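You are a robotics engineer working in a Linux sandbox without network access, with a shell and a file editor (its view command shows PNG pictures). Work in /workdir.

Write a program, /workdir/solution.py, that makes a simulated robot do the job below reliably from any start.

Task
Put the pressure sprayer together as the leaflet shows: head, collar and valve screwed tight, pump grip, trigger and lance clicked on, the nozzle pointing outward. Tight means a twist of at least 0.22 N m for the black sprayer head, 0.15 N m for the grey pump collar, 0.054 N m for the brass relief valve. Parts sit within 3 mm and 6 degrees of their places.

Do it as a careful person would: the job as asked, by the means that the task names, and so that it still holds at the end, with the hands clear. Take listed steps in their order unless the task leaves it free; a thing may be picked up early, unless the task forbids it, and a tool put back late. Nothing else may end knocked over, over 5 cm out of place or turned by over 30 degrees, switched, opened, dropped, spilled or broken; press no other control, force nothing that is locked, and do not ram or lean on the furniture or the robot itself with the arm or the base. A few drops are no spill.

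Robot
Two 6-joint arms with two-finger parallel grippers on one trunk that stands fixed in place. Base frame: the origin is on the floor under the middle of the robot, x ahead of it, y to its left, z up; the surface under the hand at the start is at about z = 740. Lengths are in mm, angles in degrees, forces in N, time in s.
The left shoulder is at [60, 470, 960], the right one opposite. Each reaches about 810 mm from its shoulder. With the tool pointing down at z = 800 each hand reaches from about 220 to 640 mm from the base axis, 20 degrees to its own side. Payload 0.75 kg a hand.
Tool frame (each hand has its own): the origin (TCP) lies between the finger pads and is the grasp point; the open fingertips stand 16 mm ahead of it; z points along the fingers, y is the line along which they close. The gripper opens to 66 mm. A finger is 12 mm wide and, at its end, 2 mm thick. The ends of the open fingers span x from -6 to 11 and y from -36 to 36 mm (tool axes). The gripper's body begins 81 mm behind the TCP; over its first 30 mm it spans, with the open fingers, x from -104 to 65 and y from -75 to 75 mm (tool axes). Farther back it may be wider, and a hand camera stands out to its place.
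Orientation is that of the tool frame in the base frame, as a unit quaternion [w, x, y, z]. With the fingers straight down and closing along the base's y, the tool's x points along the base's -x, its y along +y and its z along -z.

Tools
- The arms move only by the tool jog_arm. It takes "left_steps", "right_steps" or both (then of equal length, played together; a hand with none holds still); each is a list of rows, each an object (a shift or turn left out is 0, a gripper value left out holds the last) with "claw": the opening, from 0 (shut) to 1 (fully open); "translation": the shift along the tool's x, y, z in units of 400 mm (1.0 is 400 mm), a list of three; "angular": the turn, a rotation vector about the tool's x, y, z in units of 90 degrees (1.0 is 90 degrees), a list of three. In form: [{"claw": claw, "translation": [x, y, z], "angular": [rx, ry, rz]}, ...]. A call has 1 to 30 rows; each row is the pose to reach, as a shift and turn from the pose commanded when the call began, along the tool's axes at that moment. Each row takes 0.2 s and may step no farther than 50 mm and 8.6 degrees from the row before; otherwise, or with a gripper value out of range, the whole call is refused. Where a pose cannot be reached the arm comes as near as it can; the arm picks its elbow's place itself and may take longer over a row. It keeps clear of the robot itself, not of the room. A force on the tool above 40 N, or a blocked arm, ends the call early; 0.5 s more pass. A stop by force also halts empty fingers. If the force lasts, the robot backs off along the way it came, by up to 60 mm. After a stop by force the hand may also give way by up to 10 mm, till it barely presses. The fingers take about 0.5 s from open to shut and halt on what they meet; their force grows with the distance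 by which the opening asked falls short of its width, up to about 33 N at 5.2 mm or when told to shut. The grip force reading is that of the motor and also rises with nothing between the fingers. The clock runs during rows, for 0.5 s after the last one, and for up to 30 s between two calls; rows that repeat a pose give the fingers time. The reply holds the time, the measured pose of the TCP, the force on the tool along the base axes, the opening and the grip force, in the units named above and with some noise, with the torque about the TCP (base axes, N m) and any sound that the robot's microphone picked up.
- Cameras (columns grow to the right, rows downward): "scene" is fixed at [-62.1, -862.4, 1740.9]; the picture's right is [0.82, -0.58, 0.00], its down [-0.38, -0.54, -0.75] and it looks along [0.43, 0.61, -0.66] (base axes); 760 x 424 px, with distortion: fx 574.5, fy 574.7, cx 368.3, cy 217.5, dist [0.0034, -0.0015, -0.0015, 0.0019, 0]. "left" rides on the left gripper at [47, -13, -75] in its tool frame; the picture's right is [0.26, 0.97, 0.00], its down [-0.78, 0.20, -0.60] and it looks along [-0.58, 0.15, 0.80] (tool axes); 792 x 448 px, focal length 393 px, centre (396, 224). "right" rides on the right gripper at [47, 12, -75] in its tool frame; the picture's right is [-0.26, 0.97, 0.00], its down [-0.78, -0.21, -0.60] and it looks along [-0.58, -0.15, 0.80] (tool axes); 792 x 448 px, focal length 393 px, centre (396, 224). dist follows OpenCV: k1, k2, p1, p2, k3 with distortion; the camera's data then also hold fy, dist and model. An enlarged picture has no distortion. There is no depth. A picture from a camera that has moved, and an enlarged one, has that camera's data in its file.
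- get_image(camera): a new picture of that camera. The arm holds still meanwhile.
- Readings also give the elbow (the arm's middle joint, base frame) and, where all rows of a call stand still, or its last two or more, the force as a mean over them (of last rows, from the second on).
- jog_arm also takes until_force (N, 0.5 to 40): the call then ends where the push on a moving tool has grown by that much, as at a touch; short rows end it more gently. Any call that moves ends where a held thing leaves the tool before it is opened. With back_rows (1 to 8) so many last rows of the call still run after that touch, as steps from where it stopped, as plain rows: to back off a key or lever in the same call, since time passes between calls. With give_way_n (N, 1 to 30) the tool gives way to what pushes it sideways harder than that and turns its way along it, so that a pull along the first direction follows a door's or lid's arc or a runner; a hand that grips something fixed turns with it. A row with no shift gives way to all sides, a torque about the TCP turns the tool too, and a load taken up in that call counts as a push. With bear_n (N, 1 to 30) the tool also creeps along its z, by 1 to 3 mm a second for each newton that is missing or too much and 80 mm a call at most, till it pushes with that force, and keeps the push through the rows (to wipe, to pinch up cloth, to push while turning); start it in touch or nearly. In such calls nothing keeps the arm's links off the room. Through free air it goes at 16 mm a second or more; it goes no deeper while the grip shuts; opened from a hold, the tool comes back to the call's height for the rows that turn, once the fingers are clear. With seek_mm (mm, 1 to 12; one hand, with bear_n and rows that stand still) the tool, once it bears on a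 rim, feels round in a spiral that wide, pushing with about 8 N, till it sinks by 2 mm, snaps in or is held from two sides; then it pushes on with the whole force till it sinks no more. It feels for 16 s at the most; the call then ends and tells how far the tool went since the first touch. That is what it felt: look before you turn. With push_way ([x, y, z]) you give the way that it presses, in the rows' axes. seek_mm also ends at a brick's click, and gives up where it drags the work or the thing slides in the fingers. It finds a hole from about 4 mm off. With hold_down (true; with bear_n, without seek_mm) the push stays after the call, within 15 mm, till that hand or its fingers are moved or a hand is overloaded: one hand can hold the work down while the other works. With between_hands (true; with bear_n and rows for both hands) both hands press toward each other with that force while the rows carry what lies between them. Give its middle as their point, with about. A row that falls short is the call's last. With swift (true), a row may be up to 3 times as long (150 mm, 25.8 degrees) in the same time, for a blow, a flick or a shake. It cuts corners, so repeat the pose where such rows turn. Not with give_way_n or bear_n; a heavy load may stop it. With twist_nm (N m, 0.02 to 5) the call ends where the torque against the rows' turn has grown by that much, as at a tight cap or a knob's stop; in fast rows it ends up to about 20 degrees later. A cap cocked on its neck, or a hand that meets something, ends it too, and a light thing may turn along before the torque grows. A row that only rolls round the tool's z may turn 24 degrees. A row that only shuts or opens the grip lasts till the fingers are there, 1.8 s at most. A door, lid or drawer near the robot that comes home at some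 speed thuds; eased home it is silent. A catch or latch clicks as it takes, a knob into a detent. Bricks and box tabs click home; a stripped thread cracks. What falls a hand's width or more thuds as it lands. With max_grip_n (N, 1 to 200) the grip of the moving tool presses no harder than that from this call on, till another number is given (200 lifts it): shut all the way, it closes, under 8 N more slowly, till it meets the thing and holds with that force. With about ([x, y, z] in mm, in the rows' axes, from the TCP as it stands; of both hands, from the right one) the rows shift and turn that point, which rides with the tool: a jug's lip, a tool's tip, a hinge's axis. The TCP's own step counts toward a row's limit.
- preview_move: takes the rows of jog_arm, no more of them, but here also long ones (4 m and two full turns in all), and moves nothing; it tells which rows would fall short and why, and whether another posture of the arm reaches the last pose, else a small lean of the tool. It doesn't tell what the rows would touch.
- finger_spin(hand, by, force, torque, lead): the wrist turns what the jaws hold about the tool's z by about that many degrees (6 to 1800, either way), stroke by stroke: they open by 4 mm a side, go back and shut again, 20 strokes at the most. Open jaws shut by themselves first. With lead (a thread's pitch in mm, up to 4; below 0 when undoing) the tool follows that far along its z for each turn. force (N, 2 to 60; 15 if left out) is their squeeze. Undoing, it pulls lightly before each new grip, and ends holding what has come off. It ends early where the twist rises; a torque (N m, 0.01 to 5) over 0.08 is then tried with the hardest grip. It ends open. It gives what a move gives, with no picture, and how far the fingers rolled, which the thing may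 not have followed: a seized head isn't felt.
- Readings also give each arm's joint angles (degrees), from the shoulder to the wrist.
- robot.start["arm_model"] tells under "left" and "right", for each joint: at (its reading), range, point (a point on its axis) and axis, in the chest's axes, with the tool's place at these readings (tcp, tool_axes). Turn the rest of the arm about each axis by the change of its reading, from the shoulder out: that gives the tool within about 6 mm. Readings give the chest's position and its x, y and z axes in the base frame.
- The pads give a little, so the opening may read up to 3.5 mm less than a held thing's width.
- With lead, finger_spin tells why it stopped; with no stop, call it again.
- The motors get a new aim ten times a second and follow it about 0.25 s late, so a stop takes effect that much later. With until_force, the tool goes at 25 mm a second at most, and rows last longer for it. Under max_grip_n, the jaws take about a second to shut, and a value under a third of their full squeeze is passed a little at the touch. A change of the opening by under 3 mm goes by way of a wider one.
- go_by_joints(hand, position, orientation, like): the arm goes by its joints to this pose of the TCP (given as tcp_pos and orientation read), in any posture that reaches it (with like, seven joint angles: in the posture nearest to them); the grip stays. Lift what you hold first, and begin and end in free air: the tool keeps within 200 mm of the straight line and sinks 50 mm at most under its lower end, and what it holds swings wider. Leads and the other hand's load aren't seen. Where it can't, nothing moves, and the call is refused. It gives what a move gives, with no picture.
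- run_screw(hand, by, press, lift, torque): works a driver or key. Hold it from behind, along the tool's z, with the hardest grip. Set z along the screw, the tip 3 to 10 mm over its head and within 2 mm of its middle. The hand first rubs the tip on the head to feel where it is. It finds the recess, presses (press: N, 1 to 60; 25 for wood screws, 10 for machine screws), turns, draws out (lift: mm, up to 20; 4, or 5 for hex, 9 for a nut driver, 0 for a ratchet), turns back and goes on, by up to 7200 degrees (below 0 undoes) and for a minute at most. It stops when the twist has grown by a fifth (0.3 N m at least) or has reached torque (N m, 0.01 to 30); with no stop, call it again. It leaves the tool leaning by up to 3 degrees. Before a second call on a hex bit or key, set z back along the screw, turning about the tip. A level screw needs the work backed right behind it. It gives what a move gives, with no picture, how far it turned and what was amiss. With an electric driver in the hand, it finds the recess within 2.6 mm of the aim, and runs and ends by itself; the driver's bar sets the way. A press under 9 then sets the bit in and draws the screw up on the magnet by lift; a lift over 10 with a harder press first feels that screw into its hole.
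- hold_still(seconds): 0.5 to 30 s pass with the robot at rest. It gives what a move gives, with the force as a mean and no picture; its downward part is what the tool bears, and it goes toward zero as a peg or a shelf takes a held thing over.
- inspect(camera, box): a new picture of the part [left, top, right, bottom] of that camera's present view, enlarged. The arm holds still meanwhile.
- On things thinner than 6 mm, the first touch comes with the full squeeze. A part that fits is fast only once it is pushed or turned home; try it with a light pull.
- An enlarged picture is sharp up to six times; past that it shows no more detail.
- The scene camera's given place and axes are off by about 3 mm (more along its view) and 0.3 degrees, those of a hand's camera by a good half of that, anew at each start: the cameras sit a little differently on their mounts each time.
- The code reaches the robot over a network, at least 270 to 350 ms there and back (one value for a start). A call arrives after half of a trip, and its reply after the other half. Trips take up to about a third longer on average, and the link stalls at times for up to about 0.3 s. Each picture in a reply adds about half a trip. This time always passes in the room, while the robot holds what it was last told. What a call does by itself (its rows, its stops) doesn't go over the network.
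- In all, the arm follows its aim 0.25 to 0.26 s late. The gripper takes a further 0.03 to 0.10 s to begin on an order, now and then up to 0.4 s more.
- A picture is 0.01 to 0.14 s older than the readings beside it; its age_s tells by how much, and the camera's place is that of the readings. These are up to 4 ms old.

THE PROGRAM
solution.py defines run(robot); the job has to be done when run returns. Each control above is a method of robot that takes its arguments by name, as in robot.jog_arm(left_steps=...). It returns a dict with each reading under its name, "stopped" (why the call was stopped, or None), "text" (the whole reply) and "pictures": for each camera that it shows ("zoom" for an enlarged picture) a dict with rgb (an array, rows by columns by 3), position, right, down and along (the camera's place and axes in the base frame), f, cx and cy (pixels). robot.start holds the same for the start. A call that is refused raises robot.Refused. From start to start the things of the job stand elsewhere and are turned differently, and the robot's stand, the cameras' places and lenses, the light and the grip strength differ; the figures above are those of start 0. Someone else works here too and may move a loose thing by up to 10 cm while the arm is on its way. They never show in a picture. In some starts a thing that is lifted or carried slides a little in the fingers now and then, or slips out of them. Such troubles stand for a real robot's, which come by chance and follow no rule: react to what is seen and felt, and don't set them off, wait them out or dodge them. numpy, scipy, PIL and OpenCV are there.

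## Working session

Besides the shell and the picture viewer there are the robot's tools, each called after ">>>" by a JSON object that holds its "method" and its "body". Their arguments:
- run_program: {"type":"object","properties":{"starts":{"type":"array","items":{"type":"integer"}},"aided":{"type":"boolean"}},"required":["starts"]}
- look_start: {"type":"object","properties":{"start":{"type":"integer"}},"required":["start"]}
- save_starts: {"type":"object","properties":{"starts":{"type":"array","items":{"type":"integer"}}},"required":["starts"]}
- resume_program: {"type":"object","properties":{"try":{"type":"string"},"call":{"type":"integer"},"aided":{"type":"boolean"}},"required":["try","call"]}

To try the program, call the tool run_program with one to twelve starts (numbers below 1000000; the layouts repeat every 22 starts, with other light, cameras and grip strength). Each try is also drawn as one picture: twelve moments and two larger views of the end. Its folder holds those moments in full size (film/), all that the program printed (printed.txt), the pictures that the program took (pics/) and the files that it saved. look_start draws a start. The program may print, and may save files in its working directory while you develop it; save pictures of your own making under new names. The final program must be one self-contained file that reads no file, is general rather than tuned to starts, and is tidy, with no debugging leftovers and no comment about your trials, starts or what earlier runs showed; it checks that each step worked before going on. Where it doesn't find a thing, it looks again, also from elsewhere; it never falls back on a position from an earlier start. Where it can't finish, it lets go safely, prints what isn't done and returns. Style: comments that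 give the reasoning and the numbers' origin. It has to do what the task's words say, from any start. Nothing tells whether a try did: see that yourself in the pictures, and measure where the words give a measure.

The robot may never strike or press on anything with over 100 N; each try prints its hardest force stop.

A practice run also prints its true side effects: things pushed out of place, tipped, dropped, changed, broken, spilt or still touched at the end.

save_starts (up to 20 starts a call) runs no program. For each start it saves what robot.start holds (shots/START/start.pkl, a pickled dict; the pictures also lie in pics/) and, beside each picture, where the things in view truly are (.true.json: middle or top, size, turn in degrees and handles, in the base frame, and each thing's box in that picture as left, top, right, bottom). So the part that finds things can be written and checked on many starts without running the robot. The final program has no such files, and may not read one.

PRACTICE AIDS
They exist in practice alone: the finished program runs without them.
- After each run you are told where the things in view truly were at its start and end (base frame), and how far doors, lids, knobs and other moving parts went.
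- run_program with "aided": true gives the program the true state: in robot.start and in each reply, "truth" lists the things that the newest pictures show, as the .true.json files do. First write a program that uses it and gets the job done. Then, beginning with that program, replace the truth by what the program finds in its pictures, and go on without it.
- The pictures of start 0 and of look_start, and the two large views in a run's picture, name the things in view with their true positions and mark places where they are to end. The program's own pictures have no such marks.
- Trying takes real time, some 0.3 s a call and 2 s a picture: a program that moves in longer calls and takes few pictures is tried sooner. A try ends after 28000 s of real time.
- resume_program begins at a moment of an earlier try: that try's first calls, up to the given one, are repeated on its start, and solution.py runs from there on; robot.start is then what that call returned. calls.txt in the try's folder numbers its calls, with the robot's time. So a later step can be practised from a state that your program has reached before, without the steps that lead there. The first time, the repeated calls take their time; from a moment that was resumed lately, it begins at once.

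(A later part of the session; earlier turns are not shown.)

View /workdir/v/scenes0.png

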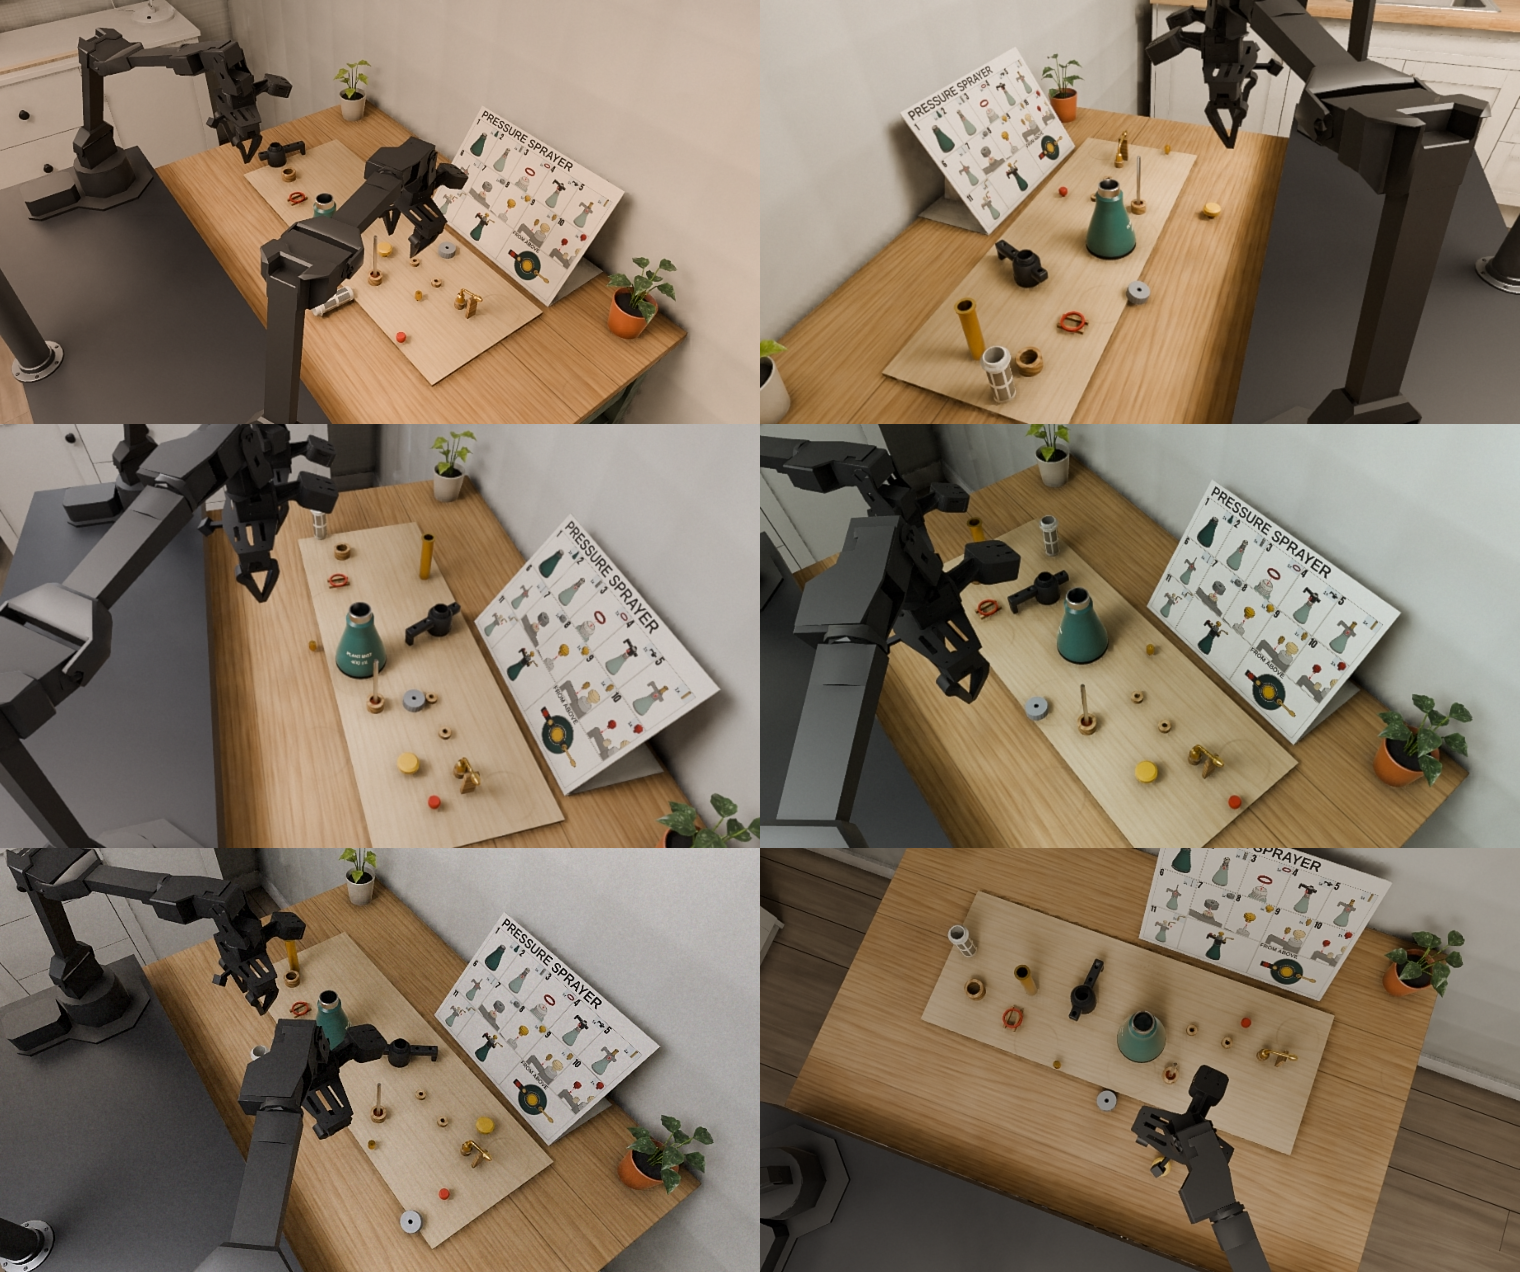

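View /workdir/v/scenes1.png

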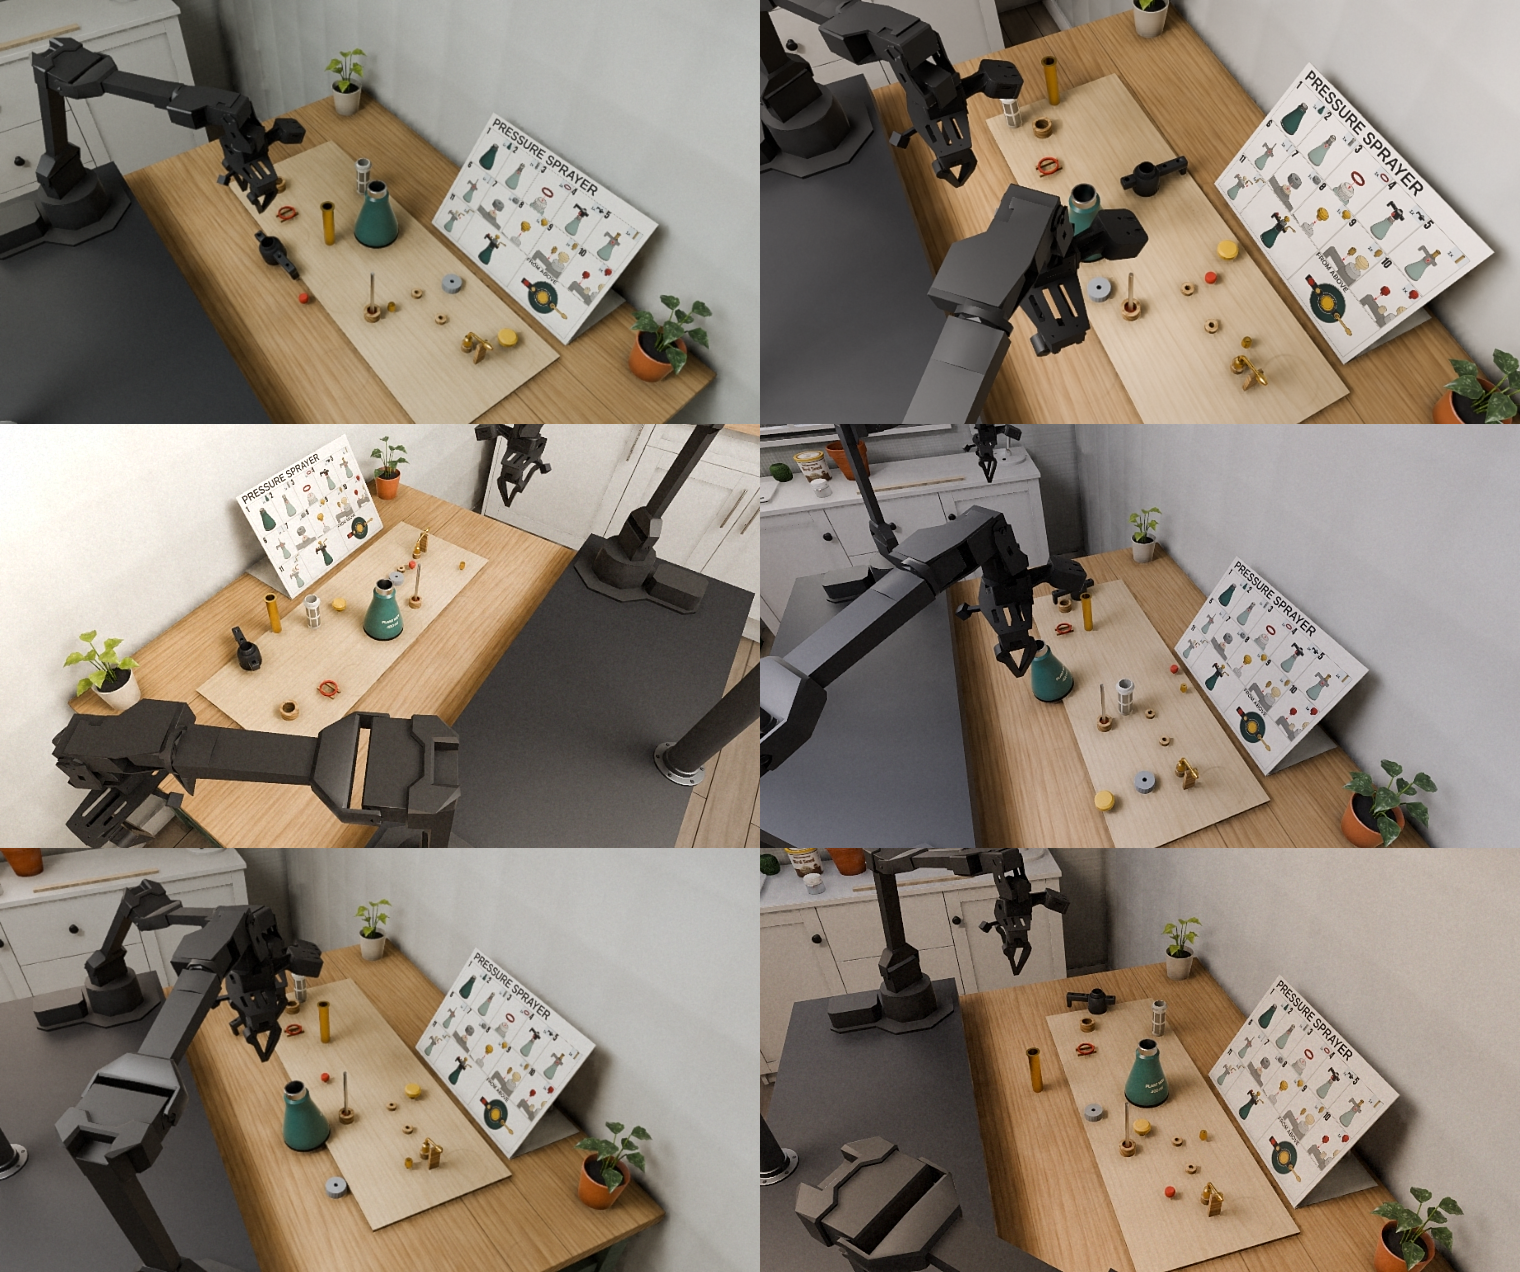

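```bash
cd /workdir; python3 -c "
import json,glob
names=['flask','strainer','seal','barrel','rod','head','collar','grip','valve','trigger','lance','board']
print('   ',*[n.ljust(15) for n in names])
for s in range(22):
    th={}
    for f in glob.glob(f'shots/{s}/pics/*.true.json'):
        for t in json.load(open(f))['things']: th[t['name']]=t
    row=[]
    for n in names:
        t=[v for k,v in th.items() if n in k]
        if not t: row.append('-');continue
        t=t[0]
        row.append('%d,%d'%tuple(t['centre'][:2])+('/%d'%t['yaw'] if n in('head','board') else '')+(' T%d'%t['tilt'] if t['tilt'] else ''))
    print(s,*[r+' |' for r in row], [k for k in th if not any(n in k for n in names+['leaflet'])])
"
```

```text
    flask           strainer        seal            barrel          rod             head            collar          grip            valve           trigger         lance           board          
0 446,37 | 355,-130 T87 | 471,232 | 686,148 | 474,-128 | 527,416/173 | 672,-153 | 541,-71 | 519,-231 | 418,-300 | 585,-322 | 563,3/-90 | []
1 486,43 | 512,429 | 470,270 | 590,378 | 470,-90 | 617,183/157 | 386,162 T16 | 309,-132 | 478,-359 | 657,-86 | 580,-285 | 560,40/-90 | []
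2 469,-71 | 461,357 | 470,170 | 675,143 | 470,-190 | 637,-30/22 | 544,-200 | 493,-331 | 377,-14 | 516,-407 | 580,-385 | 560,-60/-90 | []
3 575,-30 | 679,234 | 470,170 | 539,304 | 470,-190 | 575,126/-4 | 417,-103 | 492,-332 | 667,-135 | 574,-463 | 580,-385 | 560,-60/-90 | []
4 498,153 | 314,152 | 470,270 | 526,403 | 470,-90 | 613,0/144 | 396,-318 T24 | 644,-242 | 417,-144 | 480,-311 | 580,-285 | 560,40/-90 | []
5 575,-55 | 632,371 | 520,220 | 594,207 | 520,-140 | 627,89/177 | 424,-32 | 335,-186 | 458,92 | 683,-253 | 630,-335 | 610,-10/-90 | []
6 615,98 | 673,235 | 470,270 | 509,136 | 470,-90 | 380,155/95 T15 | 657,-125 | 652,-297 | 510,-103 | 374,27 | 580,-285 | 560,40/-90 | []
7 456,69 | 431,409 | 452,260 | 534,430 | 462,-100 | 628,132/178 | 429,-40 | 672,-76 | 609,-241 | 617,-110 | 577,-292 | 548,32/-88 | []
8 488,-18 | 636,86 | 472,224 | 702,158 | 466,-136 | 696,266/157 | 561,-184 | 619,1 | 435,-338 | 554,-255 | 572,-333 | - | []
9 379,-27 T8 | 531,-166 | 470,170 | 539,153 | 470,-190 | 541,316/11 | 499,-357 | 408,-371 | 686,-164 | 693,-97 | 580,-385 | - | []
10 364,-94 T7 | 541,410 | 470,270 | 533,199 | 470,-90 | 382,358/20 T9 | 375,-258 | 642,-87 | 532,-274 | 473,48 | 580,-285 | 560,40/-90 | []
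11 568,69 | 677,288 | 470,270 | 324,172 | 470,-90 | 534,456/-26 | 429,37 | 516,-49 | 637,-109 | 514,-230 | 580,-285 | - | []
12 386,118 T9 | 634,-107 | 473,271 | 654,307 | 474,-89 | 708,177/117 | 476,-344 | 560,-121 | 670,-254 | 474,-172 | 585,-284 | 564,41/-90 | []
13 642,74 | 360,247 | 470,270 | 405,123 | 470,-90 | 630,217/-55 | 519,129 | 644,-297 | 436,-233 | 430,35 | 580,-285 | 560,40/-90 | []
14 515,-8 | 592,178 | 471,222 | 708,162 | 469,-138 | 632,11/69 | 461,-366 | 580,-179 | 403,22 | 671,-190 | 578,-334 | 560,-8/-90 | []
15 588,149 | 484,454 | 460,283 | 376,114 | 466,-77 | 608,302/114 | 408,-15 | 401,-90 | 457,-116 | 425,-225 | 579,-270 | 554,54/-89 | []
16 533,43 | 653,12 | 470,170 | 539,163 | 470,-190 | 584,331/-134 | 640,-98 | 310,-290 | 424,-119 | 628,-170 | 580,-385 | 560,-60/-90 | []
17 421,78 T7 | 692,52 | 520,320 | 480,168 | 520,-40 | 699,334/-143 | 459,-281 | 427,-85 T90 | 432,-22 | 472,-141 | 630,-235 | - | []
18 520,57 | 417,349 | 472,203 | 653,38 | 467,-157 | 707,191/157 | 390,-61 T19 | 677,-139 | 408,-184 | 665,-363 | 574,-353 | 559,-28/-91 | []
19 368,-190 T7 | 408,93 | 474,184 | 665,41 | 473,-176 | 614,234/-119 | 393,-79 T18 | 647,-240 | 601,-135 | 439,-384 | 583,-371 | 563,-46/-90 | []
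20 380,-8 T9 | 680,61 | 467,240 | 452,325 | 468,-120 | 608,368/-105 | 520,-290 | 531,-181 | 431,92 | 612,-32 | 578,-315 | 558,10/-90 | []
21 633,311 | 471,352 | 520,270 | 493,446 | 520,-90 | 703,95/-122 | 440,-151 T18 | 467,-40 | 481,93 | 714,-306 | 630,-285 | - | []
```

```bash
cd /workdir; cat > solution.py <<'E'
import numpy as np
def run(robot):
    print([m for m in dir(robot) if not m.startswith('_')])
    print(robot.start.get('truth'))
    for box in ([450,55,600,205],[530,110,680,260],[600,170,740,320],[450,150,600,300],[520,230,670,370]):
        r=robot.inspect(camera='scene',box=box)
    print(r['text']); print({k:(v if k!='rgb' else v.shape) for k,v in r['pictures']['zoom'].items()})
    print(r.keys())
    r=robot.get_image(camera='left')
    print(r['text'], r.keys())
    r=robot.jog_arm(left_steps=[{'translation':[0,0,0.01]}])
    print(r['text'], r.keys(), r['pictures'].keys())
    print(r.get('truth'))
    r=robot.hold_still(seconds=0.5)
    print(r['text'], r.keys(), r['pictures'].keys())
    print(r.get('truth'))
    r=robot.preview_move(left_steps=[{'translation':[-2,0,0.01]}])
    print(r)
E
```

```text
(no output)
```

>>> {"method": "run_program", "body": {"starts": [7], "aided": true}}

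```text
start 7: the program ran to its end; ended at 5 s after 9 calls; force stops 0; side effects: none; picture: runs/003_start7/film.png
truly, at the start (base frame, mm): teal sprayer flask middle [456.0, 69.0, 824.0], turned 70.0 degrees; white strainer tube middle [431.0, 409.0, 797.0], turned 111.0 degrees; red neck seal middle [452.0, 260.0, 759.0], turned -88.0 degrees; brass pump barrel middle [534.0, 430.0, 808.0], turned 94.0 degrees; piston rod middle [462.0, -100.0, 820.0], turned -88.0 degrees; black sprayer head middle [628.0, 132.0, 780.0], turned 178.0 degrees; grey pump collar middle [429.0, -40.0, 758.0], turned -92.0 degrees; yellow pump grip middle [672.0, -76.0, 764.0], turned -59.0 degrees; brass relief valve middle [609.0, -241.0, 761.0], turned 179.0 degrees; red thumb trigger middle [617.0, -110.0, 760.0], turned -43.0 degrees; brass spray lance middle [577.0, -292.0, 789.0], turned -88.0 degrees; sprayer kit board middle [548.0, 32.0, 776.0], turned -88.0 degrees
truly, at the end (base frame, mm): teal sprayer flask middle [456.0, 69.0, 824.0], turned 70.0 degrees; white strainer tube middle [431.0, 409.0, 797.0], turned 111.0 degrees; red neck seal middle [452.0, 260.0, 759.0], turned -88.0 degrees; brass pump barrel middle [534.0, 430.0, 808.0], turned 94.0 degrees; piston rod middle [462.0, -100.0, 820.0], turned -88.0 degrees; black sprayer head middle [628.0, 132.0, 780.0], turned 178.0 degrees; grey pump collar middle [429.0, -40.0, 758.0], turned -92.0 degrees; yellow pump grip middle [672.0, -76.0, 764.0], turned -59.0 degrees; brass relief valve middle [609.0, -241.0, 761.0], turned 179.0 degrees; red thumb trigger middle [617.0, -110.0, 760.0], turned -43.0 degrees; brass spray lance middle [577.0, -292.0, 789.0], turned -88.0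 degrees; sprayer kit board middle [548.0, 32.0, 776.0], turned -88.0 degrees
ize': [21.0, 21.0, 23.0], 'yaw': -43.0, 'tilt': 0, 'foot_top_z': [749.0, 772.0]}, {'name': 'brass spray lance', 'centre': [577.0, -292.0, 789.0], 'size': [66.0, 16.0, 76.0], 'yaw': -88.0, 'tilt': 0, 'foot_top_z': [751.0, 827.0]}, {'name': 'sprayer kit board', 'centre': [548.0, 32.0, 776.0], 'size': [840.0, 320.0, 71.0], 'yaw': -88.0, 'tilt': 0, 'foot_top_z': [740.0, 811.0]}]
{'stopped': None, 'text': 'left hand would fall short: row 1 (row 1: the arm is stretched; short by 658.0 mm and 0.0 degrees; no clear posture reaches the last pose from here)', 'left hand would fall short': 'row 1 (row 1: the arm is stretched; short by 658.0 mm and 0.0 degrees; no clear posture reaches the last pose from here)', 'truth': [{'name': 'teal sprayer flask', 'centre': [456.0, 69.0, 824.0], 'size': [104.0, 104.0, 150.0], 'yaw': 70.0, 'tilt': 0, 'foot_top_z': [749.0, 899.0]}, {'name': 'white strainer tube', 'centre': [431.0, 409.0, 797.0], 'size': [42.0, 42.0, 96.0], 'yaw': 111.0, 'tilt': 0, 'foot_top_z': [749.0, 845.0]}, {'name': 'red neck seal', 'centre': [452.0, 260.0, 759.0], 'size': [42.0, 42.0, 4.0], 'yaw': -88.0, 'tilt': 0, 'foot_top_z': [757.0, 761.0]}, {'name': 'brass pump barrel', 'centre': [534.0, 430.0, 808.0], 'size': [33.0, 33.0, 118.0], 'yaw': 94.0, 'tilt': 0, 'foot_top_z': [749.0, 867.0]}, {'name': 'piston rod', 'centre': [462.0, -100.0, 820.0], 'size': [20.0, 20.0, 142.0], 'yaw': -88.0, 'tilt': 0, 'foot_top_z': [749.0, 891.0]}, {'name': 'black sprayer head', 'centre': [628.0, 132.0, 780.0], 'size': [140.0, 54.0, 62.0], 'yaw': 178.0, 'tilt': 0, 'foot_top_z': [749.0, 811.0]}, {'name': 'grey pump collar', 'centre': [429.0, -40.0, 758.0], 'size': [43.0, 43.0, 17.0], 'yaw': -92.0, 'tilt': 0, 'foot_top_z':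 [749.0, 766.0]}, {'name': 'yellow pump grip', 'centre': [672.0, -76.0, 764.0], 'size': [38.0, 38.0, 30.0], 'yaw': -59.0, 'tilt': 0, 'foot_top_z': [749.0, 779.0]}, {'name': 'brass relief valve', 'centre': [609.0, -241.0, 761.0], 'size': [16.0, 16.0, 25.0], 'yaw': 179.0, 'tilt': 0, 'foot_top_z': [749.0, 774.0]}, {'name': 'red thumb trigger', 'centre': [617.0, -110.0, 760.0], 'size': [21.0, 21.0, 23.0], 'yaw': -43.0, 'tilt': 0, 'foot_top_z': [749.0, 772.0]}, {'name': 'brass spray lance', 'centre': [577.0, -292.0, 789.0], 'size': [66.0, 16.0, 76.0], 'yaw': -88.0, 'tilt': 0, 'foot_top_z': [751.0, 827.0]}, {'name': 'sprayer kit board', 'centre': [548.0, 32.0, 776.0], 'size': [840.0, 320.0, 71.0], 'yaw': -88.0, 'tilt': 0, 'foot_top_z': [740.0, 811.0]}], 'pictures': {}}
```

```bash
cd /workdir; ls -R runs/003_start7; cut -c1-700 runs/003_start7/printed.txt | grep -v "^left_\|^right_"; cat runs/003_start7/calls.txt
```

```text
runs/003_start7:
calls.txt
film
film.png
pics
printed.txt
solution.py

runs/003_start7/film:
00_0s.png
01_0s.png
02_0s.png
03_0s.png
04_0s.png
05_0s.png
06_5s.png
07_5s.png
08_5s.png
09_5s.png
10_5s.png
11_5s.png

runs/003_start7/pics:
000_left.json
000_left.png
000_right.json
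000_right.png
000_scene.json
000_scene.png
001_zoom.json
001_zoom.png
002_zoom.json
002_zoom.png
003_zoom.json
003_zoom.png
004_zoom.json
004_zoom.png
005_zoom.json
005_zoom.png
006_left.json
006_left.png
['Refused', 'start']
[{'name': 'teal sprayer flask', 'centre': [456.0, 69.0, 824.0], 'size': [104.0, 104.0, 150.0], 'yaw': 70.0, 'tilt': 0, 'foot_top_z': [749.0, 899.0]}, {'name': 'white strainer tube', 'centre': [431.0, 409.0, 797.0], 'size': [42.0, 42.0, 96.0], 'yaw': 111.0, 'tilt': 0, 'foot_top_z': [749.0, 845.0]}, {'name': 'red neck seal', 'centre': [452.0, 260.0, 759.0], 'size': [42.0, 42.0, 4.0], 'yaw': -88.0, 'tilt': 0, 'foot_top_z': [757.0, 761.0]}, {'name': 'brass pump barrel', 'centre': [534.0, 430.0, 808.0], 'size': [33.0, 33.0, 118.0], 'yaw': 94.0, 'tilt': 0, 'foot_top_z': [749.0, 867.0]}, {'name': 'piston rod', 'centre': [462.0, -100.0, 820.0], 'size': [20.0, 20.0, 142.0], 'yaw': -88.0, 'tilt': 0, '
3.01 times; it has an f, cx and cy of its own
{'position': array([ 269.4, -475.8, 1685.4]), 'right': array([ 0.899 , -0.4379,  0.    ]), 'down': array([-0.3661, -0.7518, -0.5484]), 'along': array([ 0.2401,  0.4931, -0.8362]), 'f': 1730.3, 'cx': -300.9, 'cy': -37.8, 'age_s': 0.019, 'rgb': (422, 760, 3)}
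dict_keys(['stopped', 'text', '3.01 times; it has an f, cx and cy of its own', 'truth', 'pictures'])
taken dict_keys(['stopped', 'text', 'taken', 'truth', 'pictures'])
t: 3.4
left joints allow a turn about the tool's z of: [230.0, -110.0]
chest position: [0.1, 0.2, 960.0]
chest axes: [[1.0, 0.0, 0.0], [0.0, 1.0, 0.0], [0.0, 0.0, 1.0]] dict_keys(['stopped', 'text', 't', 'left_tcp_pos', 'left_orientation', 'left_force', 'left_moment', 'left_grip_width', 'left_grasp_force', 'left_joint angles', 'left_elbow', 'right_tcp_pos', 'right_orientation', 'right_force', 'right_moment', 'right_grip_width', 'right_grasp_force', 'right_joint angles', 'right_elbow', "left joints allow a turn about the tool's z of", 'chest position', 'chest axes', 'truth', 'pictures']) dict_keys([])
[{'name': 'teal sprayer flask', 'centre': [456.0, 69.0, 824.0], 'size': [104.0, 104.0, 150.0], 'yaw': 70.0, 'tilt': 0, 'foot_top_z': [749.0, 899.0]}, {'name': 'white strainer tube', 'centre': [431.0, 409.0, 797.0], 'size': [42.0, 42.0, 96.0], 'yaw': 111.0, 'tilt': 0, 'foot_top_z': [749.0, 845.0]}, {'name': 'red neck seal', 'centre': [452.0, 260.0, 759.0], 'size': [42.0, 42.0, 4.0], 'yaw': -88.0, 'tilt': 0, 'foot_top_z': [757.0, 761.0]}, {'name': 'brass pump barrel', 'centre': [534.0, 430.0, 808.0], 'size': [33.0, 33.0, 118.0], 'yaw': 94.0, 'tilt': 0, 'foot_top_z': [749.0, 867.0]}, {'name': 'piston rod', 'centre': [462.0, -100.0, 820.0], 'size': [20.0, 20.0, 142.0], 'yaw': -88.0, 'tilt': 0, '
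t: 4.7
chest position: [0.1, 0.2, 960.0]
chest axes: [[1.0, 0.0, 0.0], [0.0, 1.0, 0.0], [0.0, 0.0, 1.0]] dict_keys(['stopped', 'text', 't', 'left_tcp_pos', 'left_orientation', 'left_force', 'left_mean force', 'left_moment', 'left_grip_width', 'left_grasp_force', 'left_joint angles', 'left_elbow', 'right_tcp_pos', 'right_orientation', 'right_force', 'right_mean force', 'right_moment', 'right_grip_width', 'right_grasp_force', 'right_joint angles', 'right_elbow', 'chest position', 'chest axes', 'truth', 'pictures']) dict_keys([])
[{'name': 'teal sprayer flask', 'centre': [456.0, 69.0, 824.0], 'size': [104.0, 104.0, 150.0], 'yaw': 70.0, 'tilt': 0, 'foot_top_z': [749.0, 899.0]}, {'name': 'white strainer tube', 'centre': [431.0, 409.0, 797.0], 'size': [42.0, 42.0, 96.0], 'yaw': 111.0, 'tilt': 0, 'foot_top_z': [749.0, 845.0]}, {'name': 'red neck seal', 'centre': [452.0, 260.0, 759.0], 'size': [42.0, 42.0, 4.0], 'yaw': -88.0, 'tilt': 0, 'foot_top_z': [757.0, 761.0]}, {'name': 'brass pump barrel', 'centre': [534.0, 430.0, 808.0], 'size': [33.0, 33.0, 118.0], 'yaw': 94.0, 'tilt': 0, 'foot_top_z': [749.0, 867.0]}, {'name': 'piston rod', 'centre': [462.0, -100.0, 820.0], 'size': [20.0, 20.0, 142.0], 'yaw': -88.0, 'tilt': 0, '
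{'stopped': None, 'text': 'left hand would fall short: row 1 (row 1: the arm is stretched; short by 658.0 mm and 0.0 degrees; no clear posture reaches the last pose from here)', 'left hand would fall short': 'row 1 (row 1: the arm is stretched; short by 658.0 mm and 0.0 degrees; no clear posture reaches the last pose from here)', 'truth': [{'name': 'teal sprayer flask', 'centre': [456.0, 69.0, 824.0], 'size': [104.0, 104.0, 150.0], 'yaw': 70.0, 'tilt': 0, 'foot_top_z': [749.0, 899.0]}, {'name': 'white strainer tube', 'centre': [431.0, 409.0, 797.0], 'size': [42.0, 42.0, 96.0], 'yaw': 111.0, 'tilt': 0, 'foot_top_z': [749.0, 845.0]}, {'name': 'red neck seal', 'centre': [452.0, 260.0, 759.0], '
1 0.2 s inspect
2 0.6 s inspect
3 1.0 s inspect
4 1.4 s inspect
5 1.9 s inspect
6 2.3 s get_image
7 3.4 s jog_arm
8 4.7 s hold_still
9 5.0 s preview_move
```

```bash
cd /workdir; cat > solution.py <<'E'
import numpy as np, cv2, pickle
def run(robot):
    out=[]
    for y in range(55,360,60):
        for x in range(450,740,110):
            r=robot.inspect(camera='scene',box=[x,y,min(x+126,760),y+70])
            out.append(r['pictures']['zoom'])
    pickle.dump((robot.start['pictures']['scene'],out),open('leaf.pkl','wb'))
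E
```

```text
(no output)
```

>>> {"method": "run_program", "body": {"starts": [7], "aided": true}}

```text
start 7: the program crashed; ended at 7 s after 16 calls; force stops 0; side effects: none; picture: runs/004_start7/film.png
truly, at the start (base frame, mm): teal sprayer flask middle [456.0, 69.0, 824.0], turned 70.0 degrees; white strainer tube middle [431.0, 409.0, 797.0], turned 111.0 degrees; red neck seal middle [452.0, 260.0, 759.0], turned -88.0 degrees; brass pump barrel middle [534.0, 430.0, 808.0], turned 94.0 degrees; piston rod middle [462.0, -100.0, 820.0], turned -88.0 degrees; black sprayer head middle [628.0, 132.0, 780.0], turned 178.0 degrees; grey pump collar middle [429.0, -40.0, 758.0], turned -92.0 degrees; yellow pump grip middle [672.0, -76.0, 764.0], turned -59.0 degrees; brass relief valve middle [609.0, -241.0, 761.0], turned 179.0 degrees; red thumb trigger middle [617.0, -110.0, 760.0], turned -43.0 degrees; brass spray lance middle [577.0, -292.0, 789.0], turned -88.0 degrees; sprayer kit board middle [548.0, 32.0, 776.0], turned -88.0 degrees
truly, at the end (base frame, mm): teal sprayer flask middle [456.0, 69.0, 824.0], turned 70.0 degrees; white strainer tube middle [431.0, 409.0, 797.0], turned 111.0 degrees; red neck seal middle [452.0, 260.0, 759.0], turned -88.0 degrees; brass pump barrel middle [534.0, 430.0, 808.0], turned 94.0 degrees; piston rod middle [462.0, -100.0, 820.0], turned -88.0 degrees; black sprayer head middle [628.0, 132.0, 780.0], turned 178.0 degrees; grey pump collar middle [429.0, -40.0, 758.0], turned -92.0 degrees; yellow pump grip middle [672.0, -76.0, 764.0], turned -59.0 degrees; brass relief valve middle [609.0, -241.0, 761.0], turned 179.0 degrees; red thumb trigger middle [617.0, -110.0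, 760.0], turned -43.0 degrees; brass spray lance middle [577.0, -292.0, 789.0], turned -88.0 degrees; sprayer kit board middle [548.0, 32.0, 776.0], turned -88.0 degrees
Traceback (most recent call last):
  File "solution.py", line 6, in run
    r=robot.inspect(camera='scene',box=[x,y,min(x+126,760),y+70])
Refused: 425 is not a number from 0 to 424
```

```bash
cd /workdir; python3 -c "
import json,cv2,numpy as np,glob
S=json.load(open('runs/004_start7/pics/000_scene.json'))
K=lambda j:np.array([[j['f'],0,j['cx']],[0,j['f'],j['cy']],[0,0,1]])
src=np.float32([[549,63],[734,252],[585,362],[454,184]]);W,H=1680,1188
Hm=cv2.getPerspectiveTransform(src,np.float32([[0,0],[W,0],[W,H],[0,H]]))
out=np.zeros((H,W,3),np.uint8)
for f in sorted(glob.glob('runs/004_start7/pics/*zoom.png')):
    j=json.load(open(f[:-3]+'json'));im=cv2.imread(f)
    M=Hm@K(S)@np.linalg.inv(K(j))
    w=cv2.warpPerspective(im,M,(W,H),flags=cv2.INTER_CUBIC);m=cv2.erode(cv2.warpPerspective(np.full(im.shape[:2],255,np.uint8),M,(W,H)),np.ones((5,5)))>250
    out[m]=w[m]
cv2.imwrite('v/leaf.png',out)
"
```

```text
(no output)
```

View /workdir/v/leaf.png

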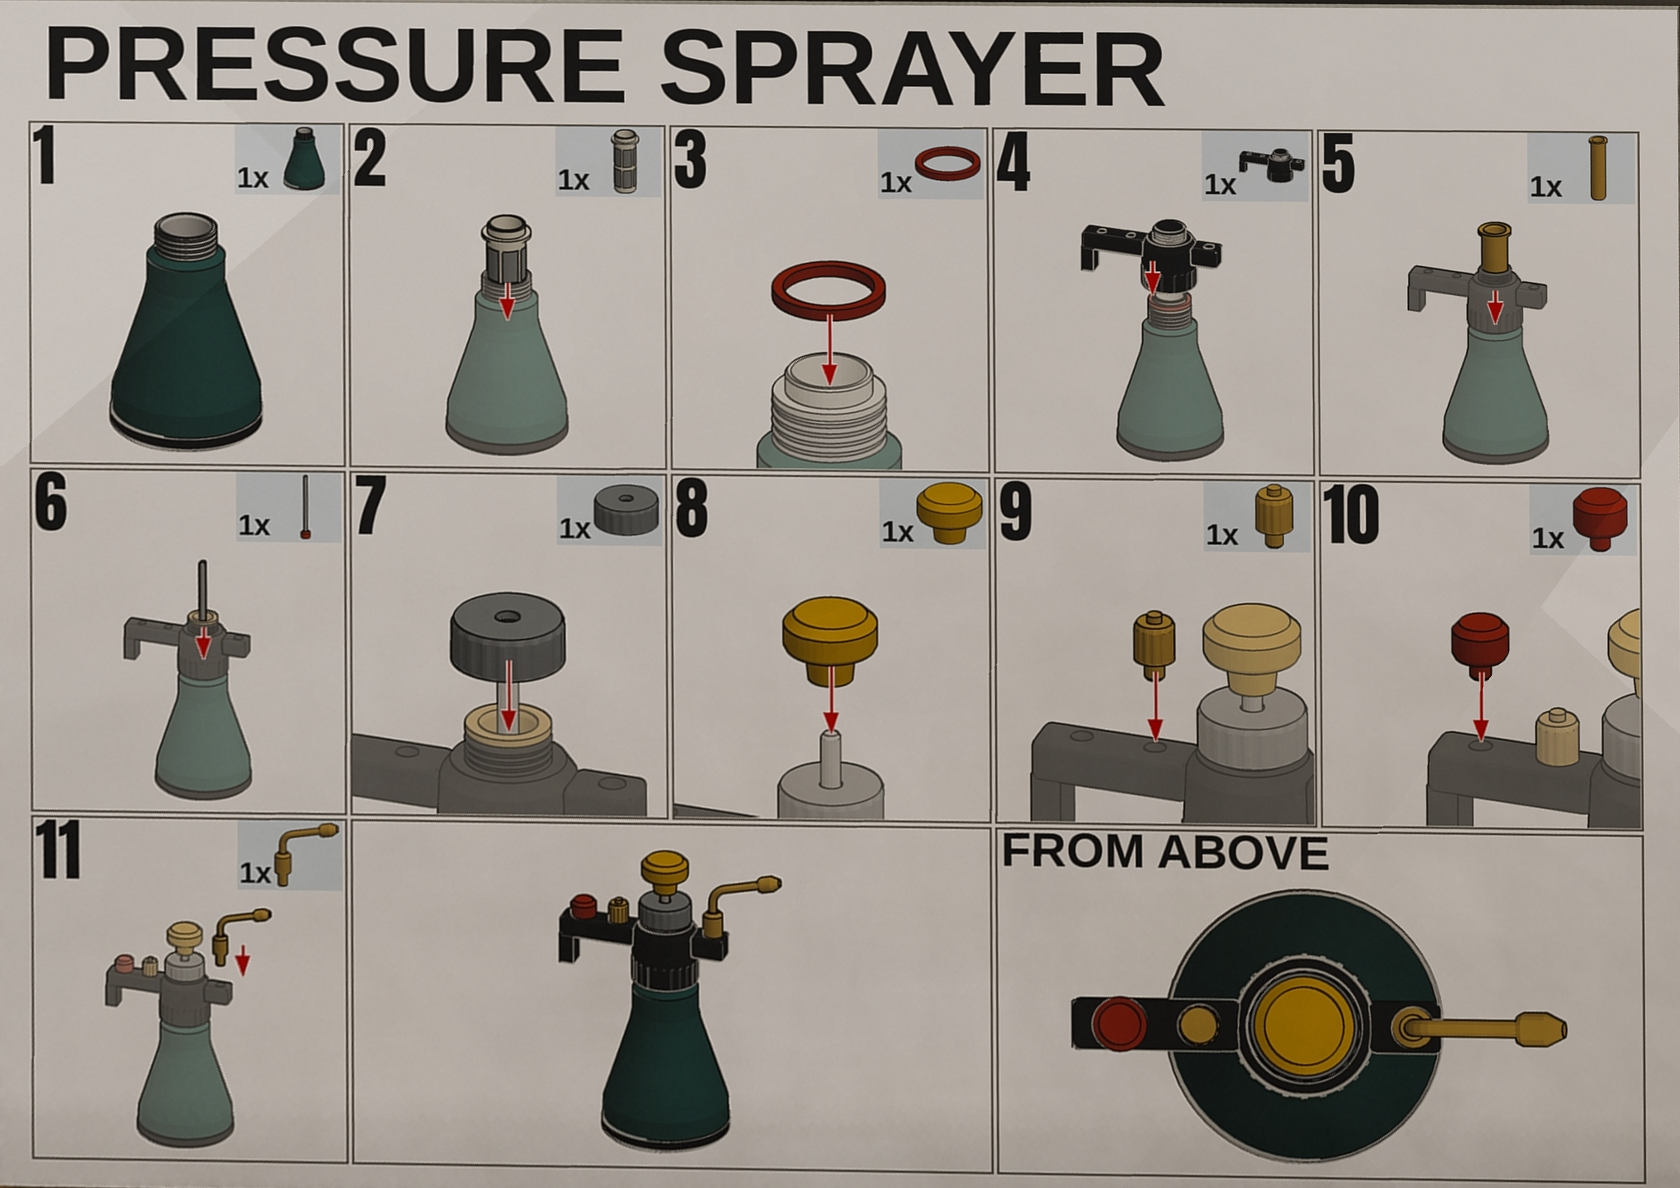

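```bash
cd /workdir; mkdir -p dev
cat > dev/base.py <<'E'
import numpy as np, pickle, time
from scipy.spatial.transform import Rotation as Rot
def pose(R=np.eye(3),p=(0,0,0)):
    T=np.eye(4);T[:3,:3]=R;T[:3,3]=p;return T
def rv(v): return Rot.from_rotvec(v).as_matrix()
def lg(R): return Rot.from_matrix(R).as_rotvec()
def inv(T): return pose(T[:3,:3].T,-T[:3,:3].T@T[:3,3])
def read(r,h):
    w,x,y,z=r[h+'_orientation'];return pose(Rot.from_quat([x,y,z,w]).as_matrix(),r[h+'_tcp_pos'])
def tool(az,pitch,roll=0):
    a,p=np.radians([az,pitch])
    z=np.array([np.cos(a)*np.cos(p),np.sin(a)*np.cos(p),-np.sin(p)]);y=np.array([-np.sin(a),np.cos(a),0])
    # camera (+x) on top / far side
    R=np.c_[np.cross(-y,z),-y,z]
    return R@rv([0,0,np.radians(roll)])
class Bot:
    def __init__(s,robot):
        s.r=robot;s.last=robot.start;s.log=[('start',{},robot.start)]
        s.cmd={h:read(robot.start,h) for h in('left','right')}
    def call(s,name,**k):
        t=time.time();r=getattr(s.r,name)(**k);r['real']=time.time()-t
        if 'left_tcp_pos' in r:s.last=r
        s.log.append((name,k,r));return r
    def T(s,h): return read(s.last,h)
    def rel(s,h,D,speed=40,rs=8,claw=None,extra=0,**k):
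        """shift/turn D in the tool frame"""
        v=lg(D[:3,:3]);p=D[:3,3]
        n=max(1,int(np.ceil(max(np.linalg.norm(p)/speed,np.degrees(np.linalg.norm(v))/rs))))
        done=np.eye(4);i=0
        while i<n:
            rows=[];m=min(n-i,30-extra)
            for j in list(range(i+1,i+m+1))+[i+m]*extra:
                A=inv(done)@pose(rv(v*j/n),p*j/n)
                row={'translation':(A[:3,3]/400).tolist(),'angular':(np.degrees(lg(A[:3,:3]))/90).tolist()}
                if claw is not None: row['claw']=claw
                rows.append(row)
            r=s.call('jog_arm',**{h+'_steps':rows},**k);i+=m;done=done@A
            s.cmd[h]=s.cmd[h]@A;r['cmd']={a:b.copy() for a,b in s.cmd.items()}
            if r['stopped']:print('STOP',r['stopped']);break
        return r
    def go(s,h,T,**k): return s.rel(h,inv(s.cmd[h])@T,**k)
    def save(s): pickle.dump(s.log,open('log.pkl','wb'))
def short(r):
    return ' | '.join(l for l in r['text'].split('\n') if not l.startswith(('left_','right_','chest')))
def err(A,B): return np.round(A[:3,3]-B[:3,3],1),np.round(np.degrees(lg(A[:3,:3]@B[:3,:3].T)),1)
np.set_printoptions(suppress=True,precision=2,linewidth=170)
E
cat > solution.py <<'E'
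import sys; sys.path.insert(0,'/workdir/dev')
from base import *
def run(robot):
    b=Bot(robot);h='right'
    print(b.T(h))
    def st(tag,r): print(tag,*err(b.T(h),b.cmd[h]),r[h+'_force'],r[h+'_joint angles'],r['t'],round(r['real'],1))
    T=pose(b.T(h)[:3,:3],[350,-200,1000]);st('go',b.go(h,T))
    st('hold',b.call('hold_still',seconds=2))
    for ax in range(3):
      for d in [1]*8+[-1]*10:
        T=T.copy();T[ax,3]+=d;p0=b.T(h)[:3,3];r=b.go(h,T);st(f'{ax} {d} {b.T(h)[:3,3]-p0}',r)
    b.save()
E
```

```text
(no output)
```

>>> {"method": "run_program", "body": {"starts": [7], "aided": true}}

```text
start 7: the program ran to its end; ended at 58 s after 56 calls; force stops 0; side effects: none; picture: runs/005_start7/film.png
truly, at the start (base frame, mm): teal sprayer flask middle [456.0, 69.0, 824.0], turned 70.0 degrees; white strainer tube middle [431.0, 409.0, 797.0], turned 111.0 degrees; red neck seal middle [452.0, 260.0, 759.0], turned -88.0 degrees; brass pump barrel middle [534.0, 430.0, 808.0], turned 94.0 degrees; piston rod middle [462.0, -100.0, 820.0], turned -88.0 degrees; black sprayer head middle [628.0, 132.0, 780.0], turned 178.0 degrees; grey pump collar middle [429.0, -40.0, 758.0], turned -92.0 degrees; yellow pump grip middle [672.0, -76.0, 764.0], turned -59.0 degrees; brass relief valve middle [609.0, -241.0, 761.0], turned 179.0 degrees; red thumb trigger middle [617.0, -110.0, 760.0], turned -43.0 degrees; brass spray lance middle [577.0, -292.0, 789.0], turned -88.0 degrees; sprayer kit board middle [548.0, 32.0, 776.0], turned -88.0 degrees
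truly, at the end (base frame, mm): teal sprayer flask middle [456.0, 69.0, 824.0], turned 70.0 degrees; white strainer tube middle [431.0, 409.0, 797.0], turned 111.0 degrees; red neck seal middle [452.0, 260.0, 759.0], turned -88.0 degrees; brass pump barrel middle [534.0, 430.0, 808.0], turned 94.0 degrees; piston rod middle [462.0, -100.0, 820.0], turned -88.0 degrees; black sprayer head middle [628.0, 132.0, 780.0], turned 178.0 degrees; grey pump collar middle [429.0, -40.0, 758.0], turned -92.0 degrees; yellow pump grip middle [672.0, -76.0, 764.0], turned -59.0 degrees; brass relief valve middle [609.0, -241.0, 761.0], turned 179.0 degrees; red thumb trigger middle [617.0, -110.0, 760.0], turned -43.0 degrees; brass spray lance middle [577.0, -292.0, 789.0], turned -88.0 degrees; sprayer kit board middle [548.0, 32.0, 776.0], turned -88.0 degrees
.3] [-0.2  0.5  0.1] [5.5, 6.3, 0.4] [43.6, 9.1, 0.0, 90.6, 0.1, 81.9, 43.2] 37.7 0.4
1 -1 [ 0.6 -0.8  0.1] [-0.5  3.5 -3.2] [-0.2  0.5  0.1] [5.1, 6.3, 1.7] [43.4, 9.1, 0.0, 90.6, 0.1, 81.9, 43.1] 38.7 0.5
1 -1 [-0.1 -1.9 -0.2] [-0.6  2.6 -3.4] [-0.2  0.5 -0. ] [5.4, 7.2, 0.8] [43.2, 8.8, 0.0, 90.9, 0.1, 81.8, 42.9] 39.7 0.4
2 1 [ 0.1 -0.2  0.5] [-0.5  2.4 -3.9] [-0.2  0.5 -0. ] [5.4, 5.6, 0.3] [43.2, 8.7, 0.0, 91.0, 0.1, 81.8, 42.9] 40.7 0.4
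2 1 [-0.3 -0.3  0. ] [-0.8  2.1 -4.9] [-0.2  0.5 -0. ] [2.4, 3.2, -1.0] [43.2, 8.7, 0.0, 91.0, 0.1, 81.9, 42.9] 41.7 0.6
2 1 [-0.2 -0.6  0.1] [-1.   1.5 -5.8] [-0.3  0.7 -0. ] [3.0, 3.5, -1.6] [43.2, 8.7, 0.0, 91.0, 0.1, 82.1, 42.9] 42.6 0.4
2 1 [-0.5 -0.5  0.2] [-1.5  1.  -6.6] [-0.5  0.8 -0. ] [1.0, 2.5, -2.5] [43.2, 8.7, 0.0, 91.0, 0.1, 82.3, 42.9] 43.6 0.4
2 1 [-0.4 -0.1  0.8] [-1.9  0.9 -6.8] [-0.5  0.9 -0. ] [1.7, 2.6, -2.0] [43.2, 8.6, 0.0, 91.0, 0.1, 82.5, 42.9] 44.6 0.4
2 1 [-0.3 -0.4  0.2] [-2.2  0.5 -7.6] [-0.6  0.9 -0. ] [-0.3, 0.6, -3.8] [43.2, 8.6, 0.0, 90.9, 0.1, 82.6, 42.9] 45.6 0.4
2 1 [0.2 0.  0.3] [-2.   0.5 -8.3] [-0.6  0.9 -0. ] [-0.8, 0.9, -4.5] [43.1, 8.6, 0.0, 90.9, 0.1, 82.7, 42.9] 46.6 0.4
2 1 [-0.2 -0.4  1.5] [-2.2  0.1 -7.8] [-0.6  0.9 -0. ] [-0.8, -0.3, -3.0] [43.1, 8.6, 0.0, 90.6, 0.1, 83.0, 42.8] 47.6 0.8
2 -1 [0.2 0.1 0.5] [-2.   0.2 -6.3] [-0.5  0.9 -0. ] [1.3, 2.2, -3.2] [43.1, 8.5, 0.0, 90.5, 0.1, 83.0, 42.8] 48.6 0.5
2 -1 [0.7 0.8 0.4] [-1.3  1.  -4.9] [-0.5  0.7 -0. ] [0.8, 0.7, -2.2] [43.1, 8.5, 0.0, 90.5, 0.1, 82.8, 42.8] 49.6 0.4
2 -1 [0.5 0.4 0.1] [-0.8  1.4 -3.8] [-0.3  0.6 -0. ] [2.1, 2.1, -0.3] [43.1, 8.5, 0.0, 90.5, 0.1, 82.6, 42.8] 50.6 0.4
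2 -1 [ 0.4  0.4 -0.1] [-0.4  1.8 -2.9] [-0.1  0.5 -0. ] [3.1, 4.2, 0.7] [43.1, 8.5, 0.0, 90.5, 0.1, 82.5, 42.8] 51.6 0.4
2 -1 [ 0.3  0.2 -0.3] [-0.1  2.  -2.2] [-0.   0.3 -0. ] [5.0, 4.9, 2.5] [43.1, 8.5, 0.0, 90.6, 0.1, 82.3, 42.8] 52.6 0.5
2 -1 [ 0.   0.  -0.1] [-0.1  2.  -1.3] [-0.   0.3 -0. ] [3.9, 3.9, 2.1] [43.1, 8.5, 0.0, 90.6, 0.1, 82.2, 42.8] 53.6 0.7
2 -1 [ 0.5  0.2 -0.2] [ 0.4  2.2 -0.5] [ 0.1  0.2 -0. ] [4.1, 4.6, 1.6] [43.1, 8.5, 0.0, 90.7, 0.1, 82.0, 42.8] 54.6 0.4
2 -1 [-0.7 -0.5 -2. ] [-0.3  1.7 -1.5] [-0.   0.3 -0. ] [4.0, 4.8, 2.1] [43.1, 8.5, 0.0, 91.1, 0.1, 81.8, 42.8] 55.6 0.4
2 -1 [-0.1 -0.1 -0.1] [-0.4  1.6 -0.6] [-0.   0.3 -0. ] [4.3, 6.0, 1.5] [43.1, 8.5, 0.0, 91.1, 0.1, 81.8, 42.8] 56.5 0.4
2 -1 [ 0.3  0.  -0.5] [-0.1  1.6 -0.1] [ 0.1  0.3 -0. ] [3.5, 4.8, 1.0] [43.1, 8.4, 0.0, 91.2, 0.1, 81.6, 42.8] 57.5 0.4
```

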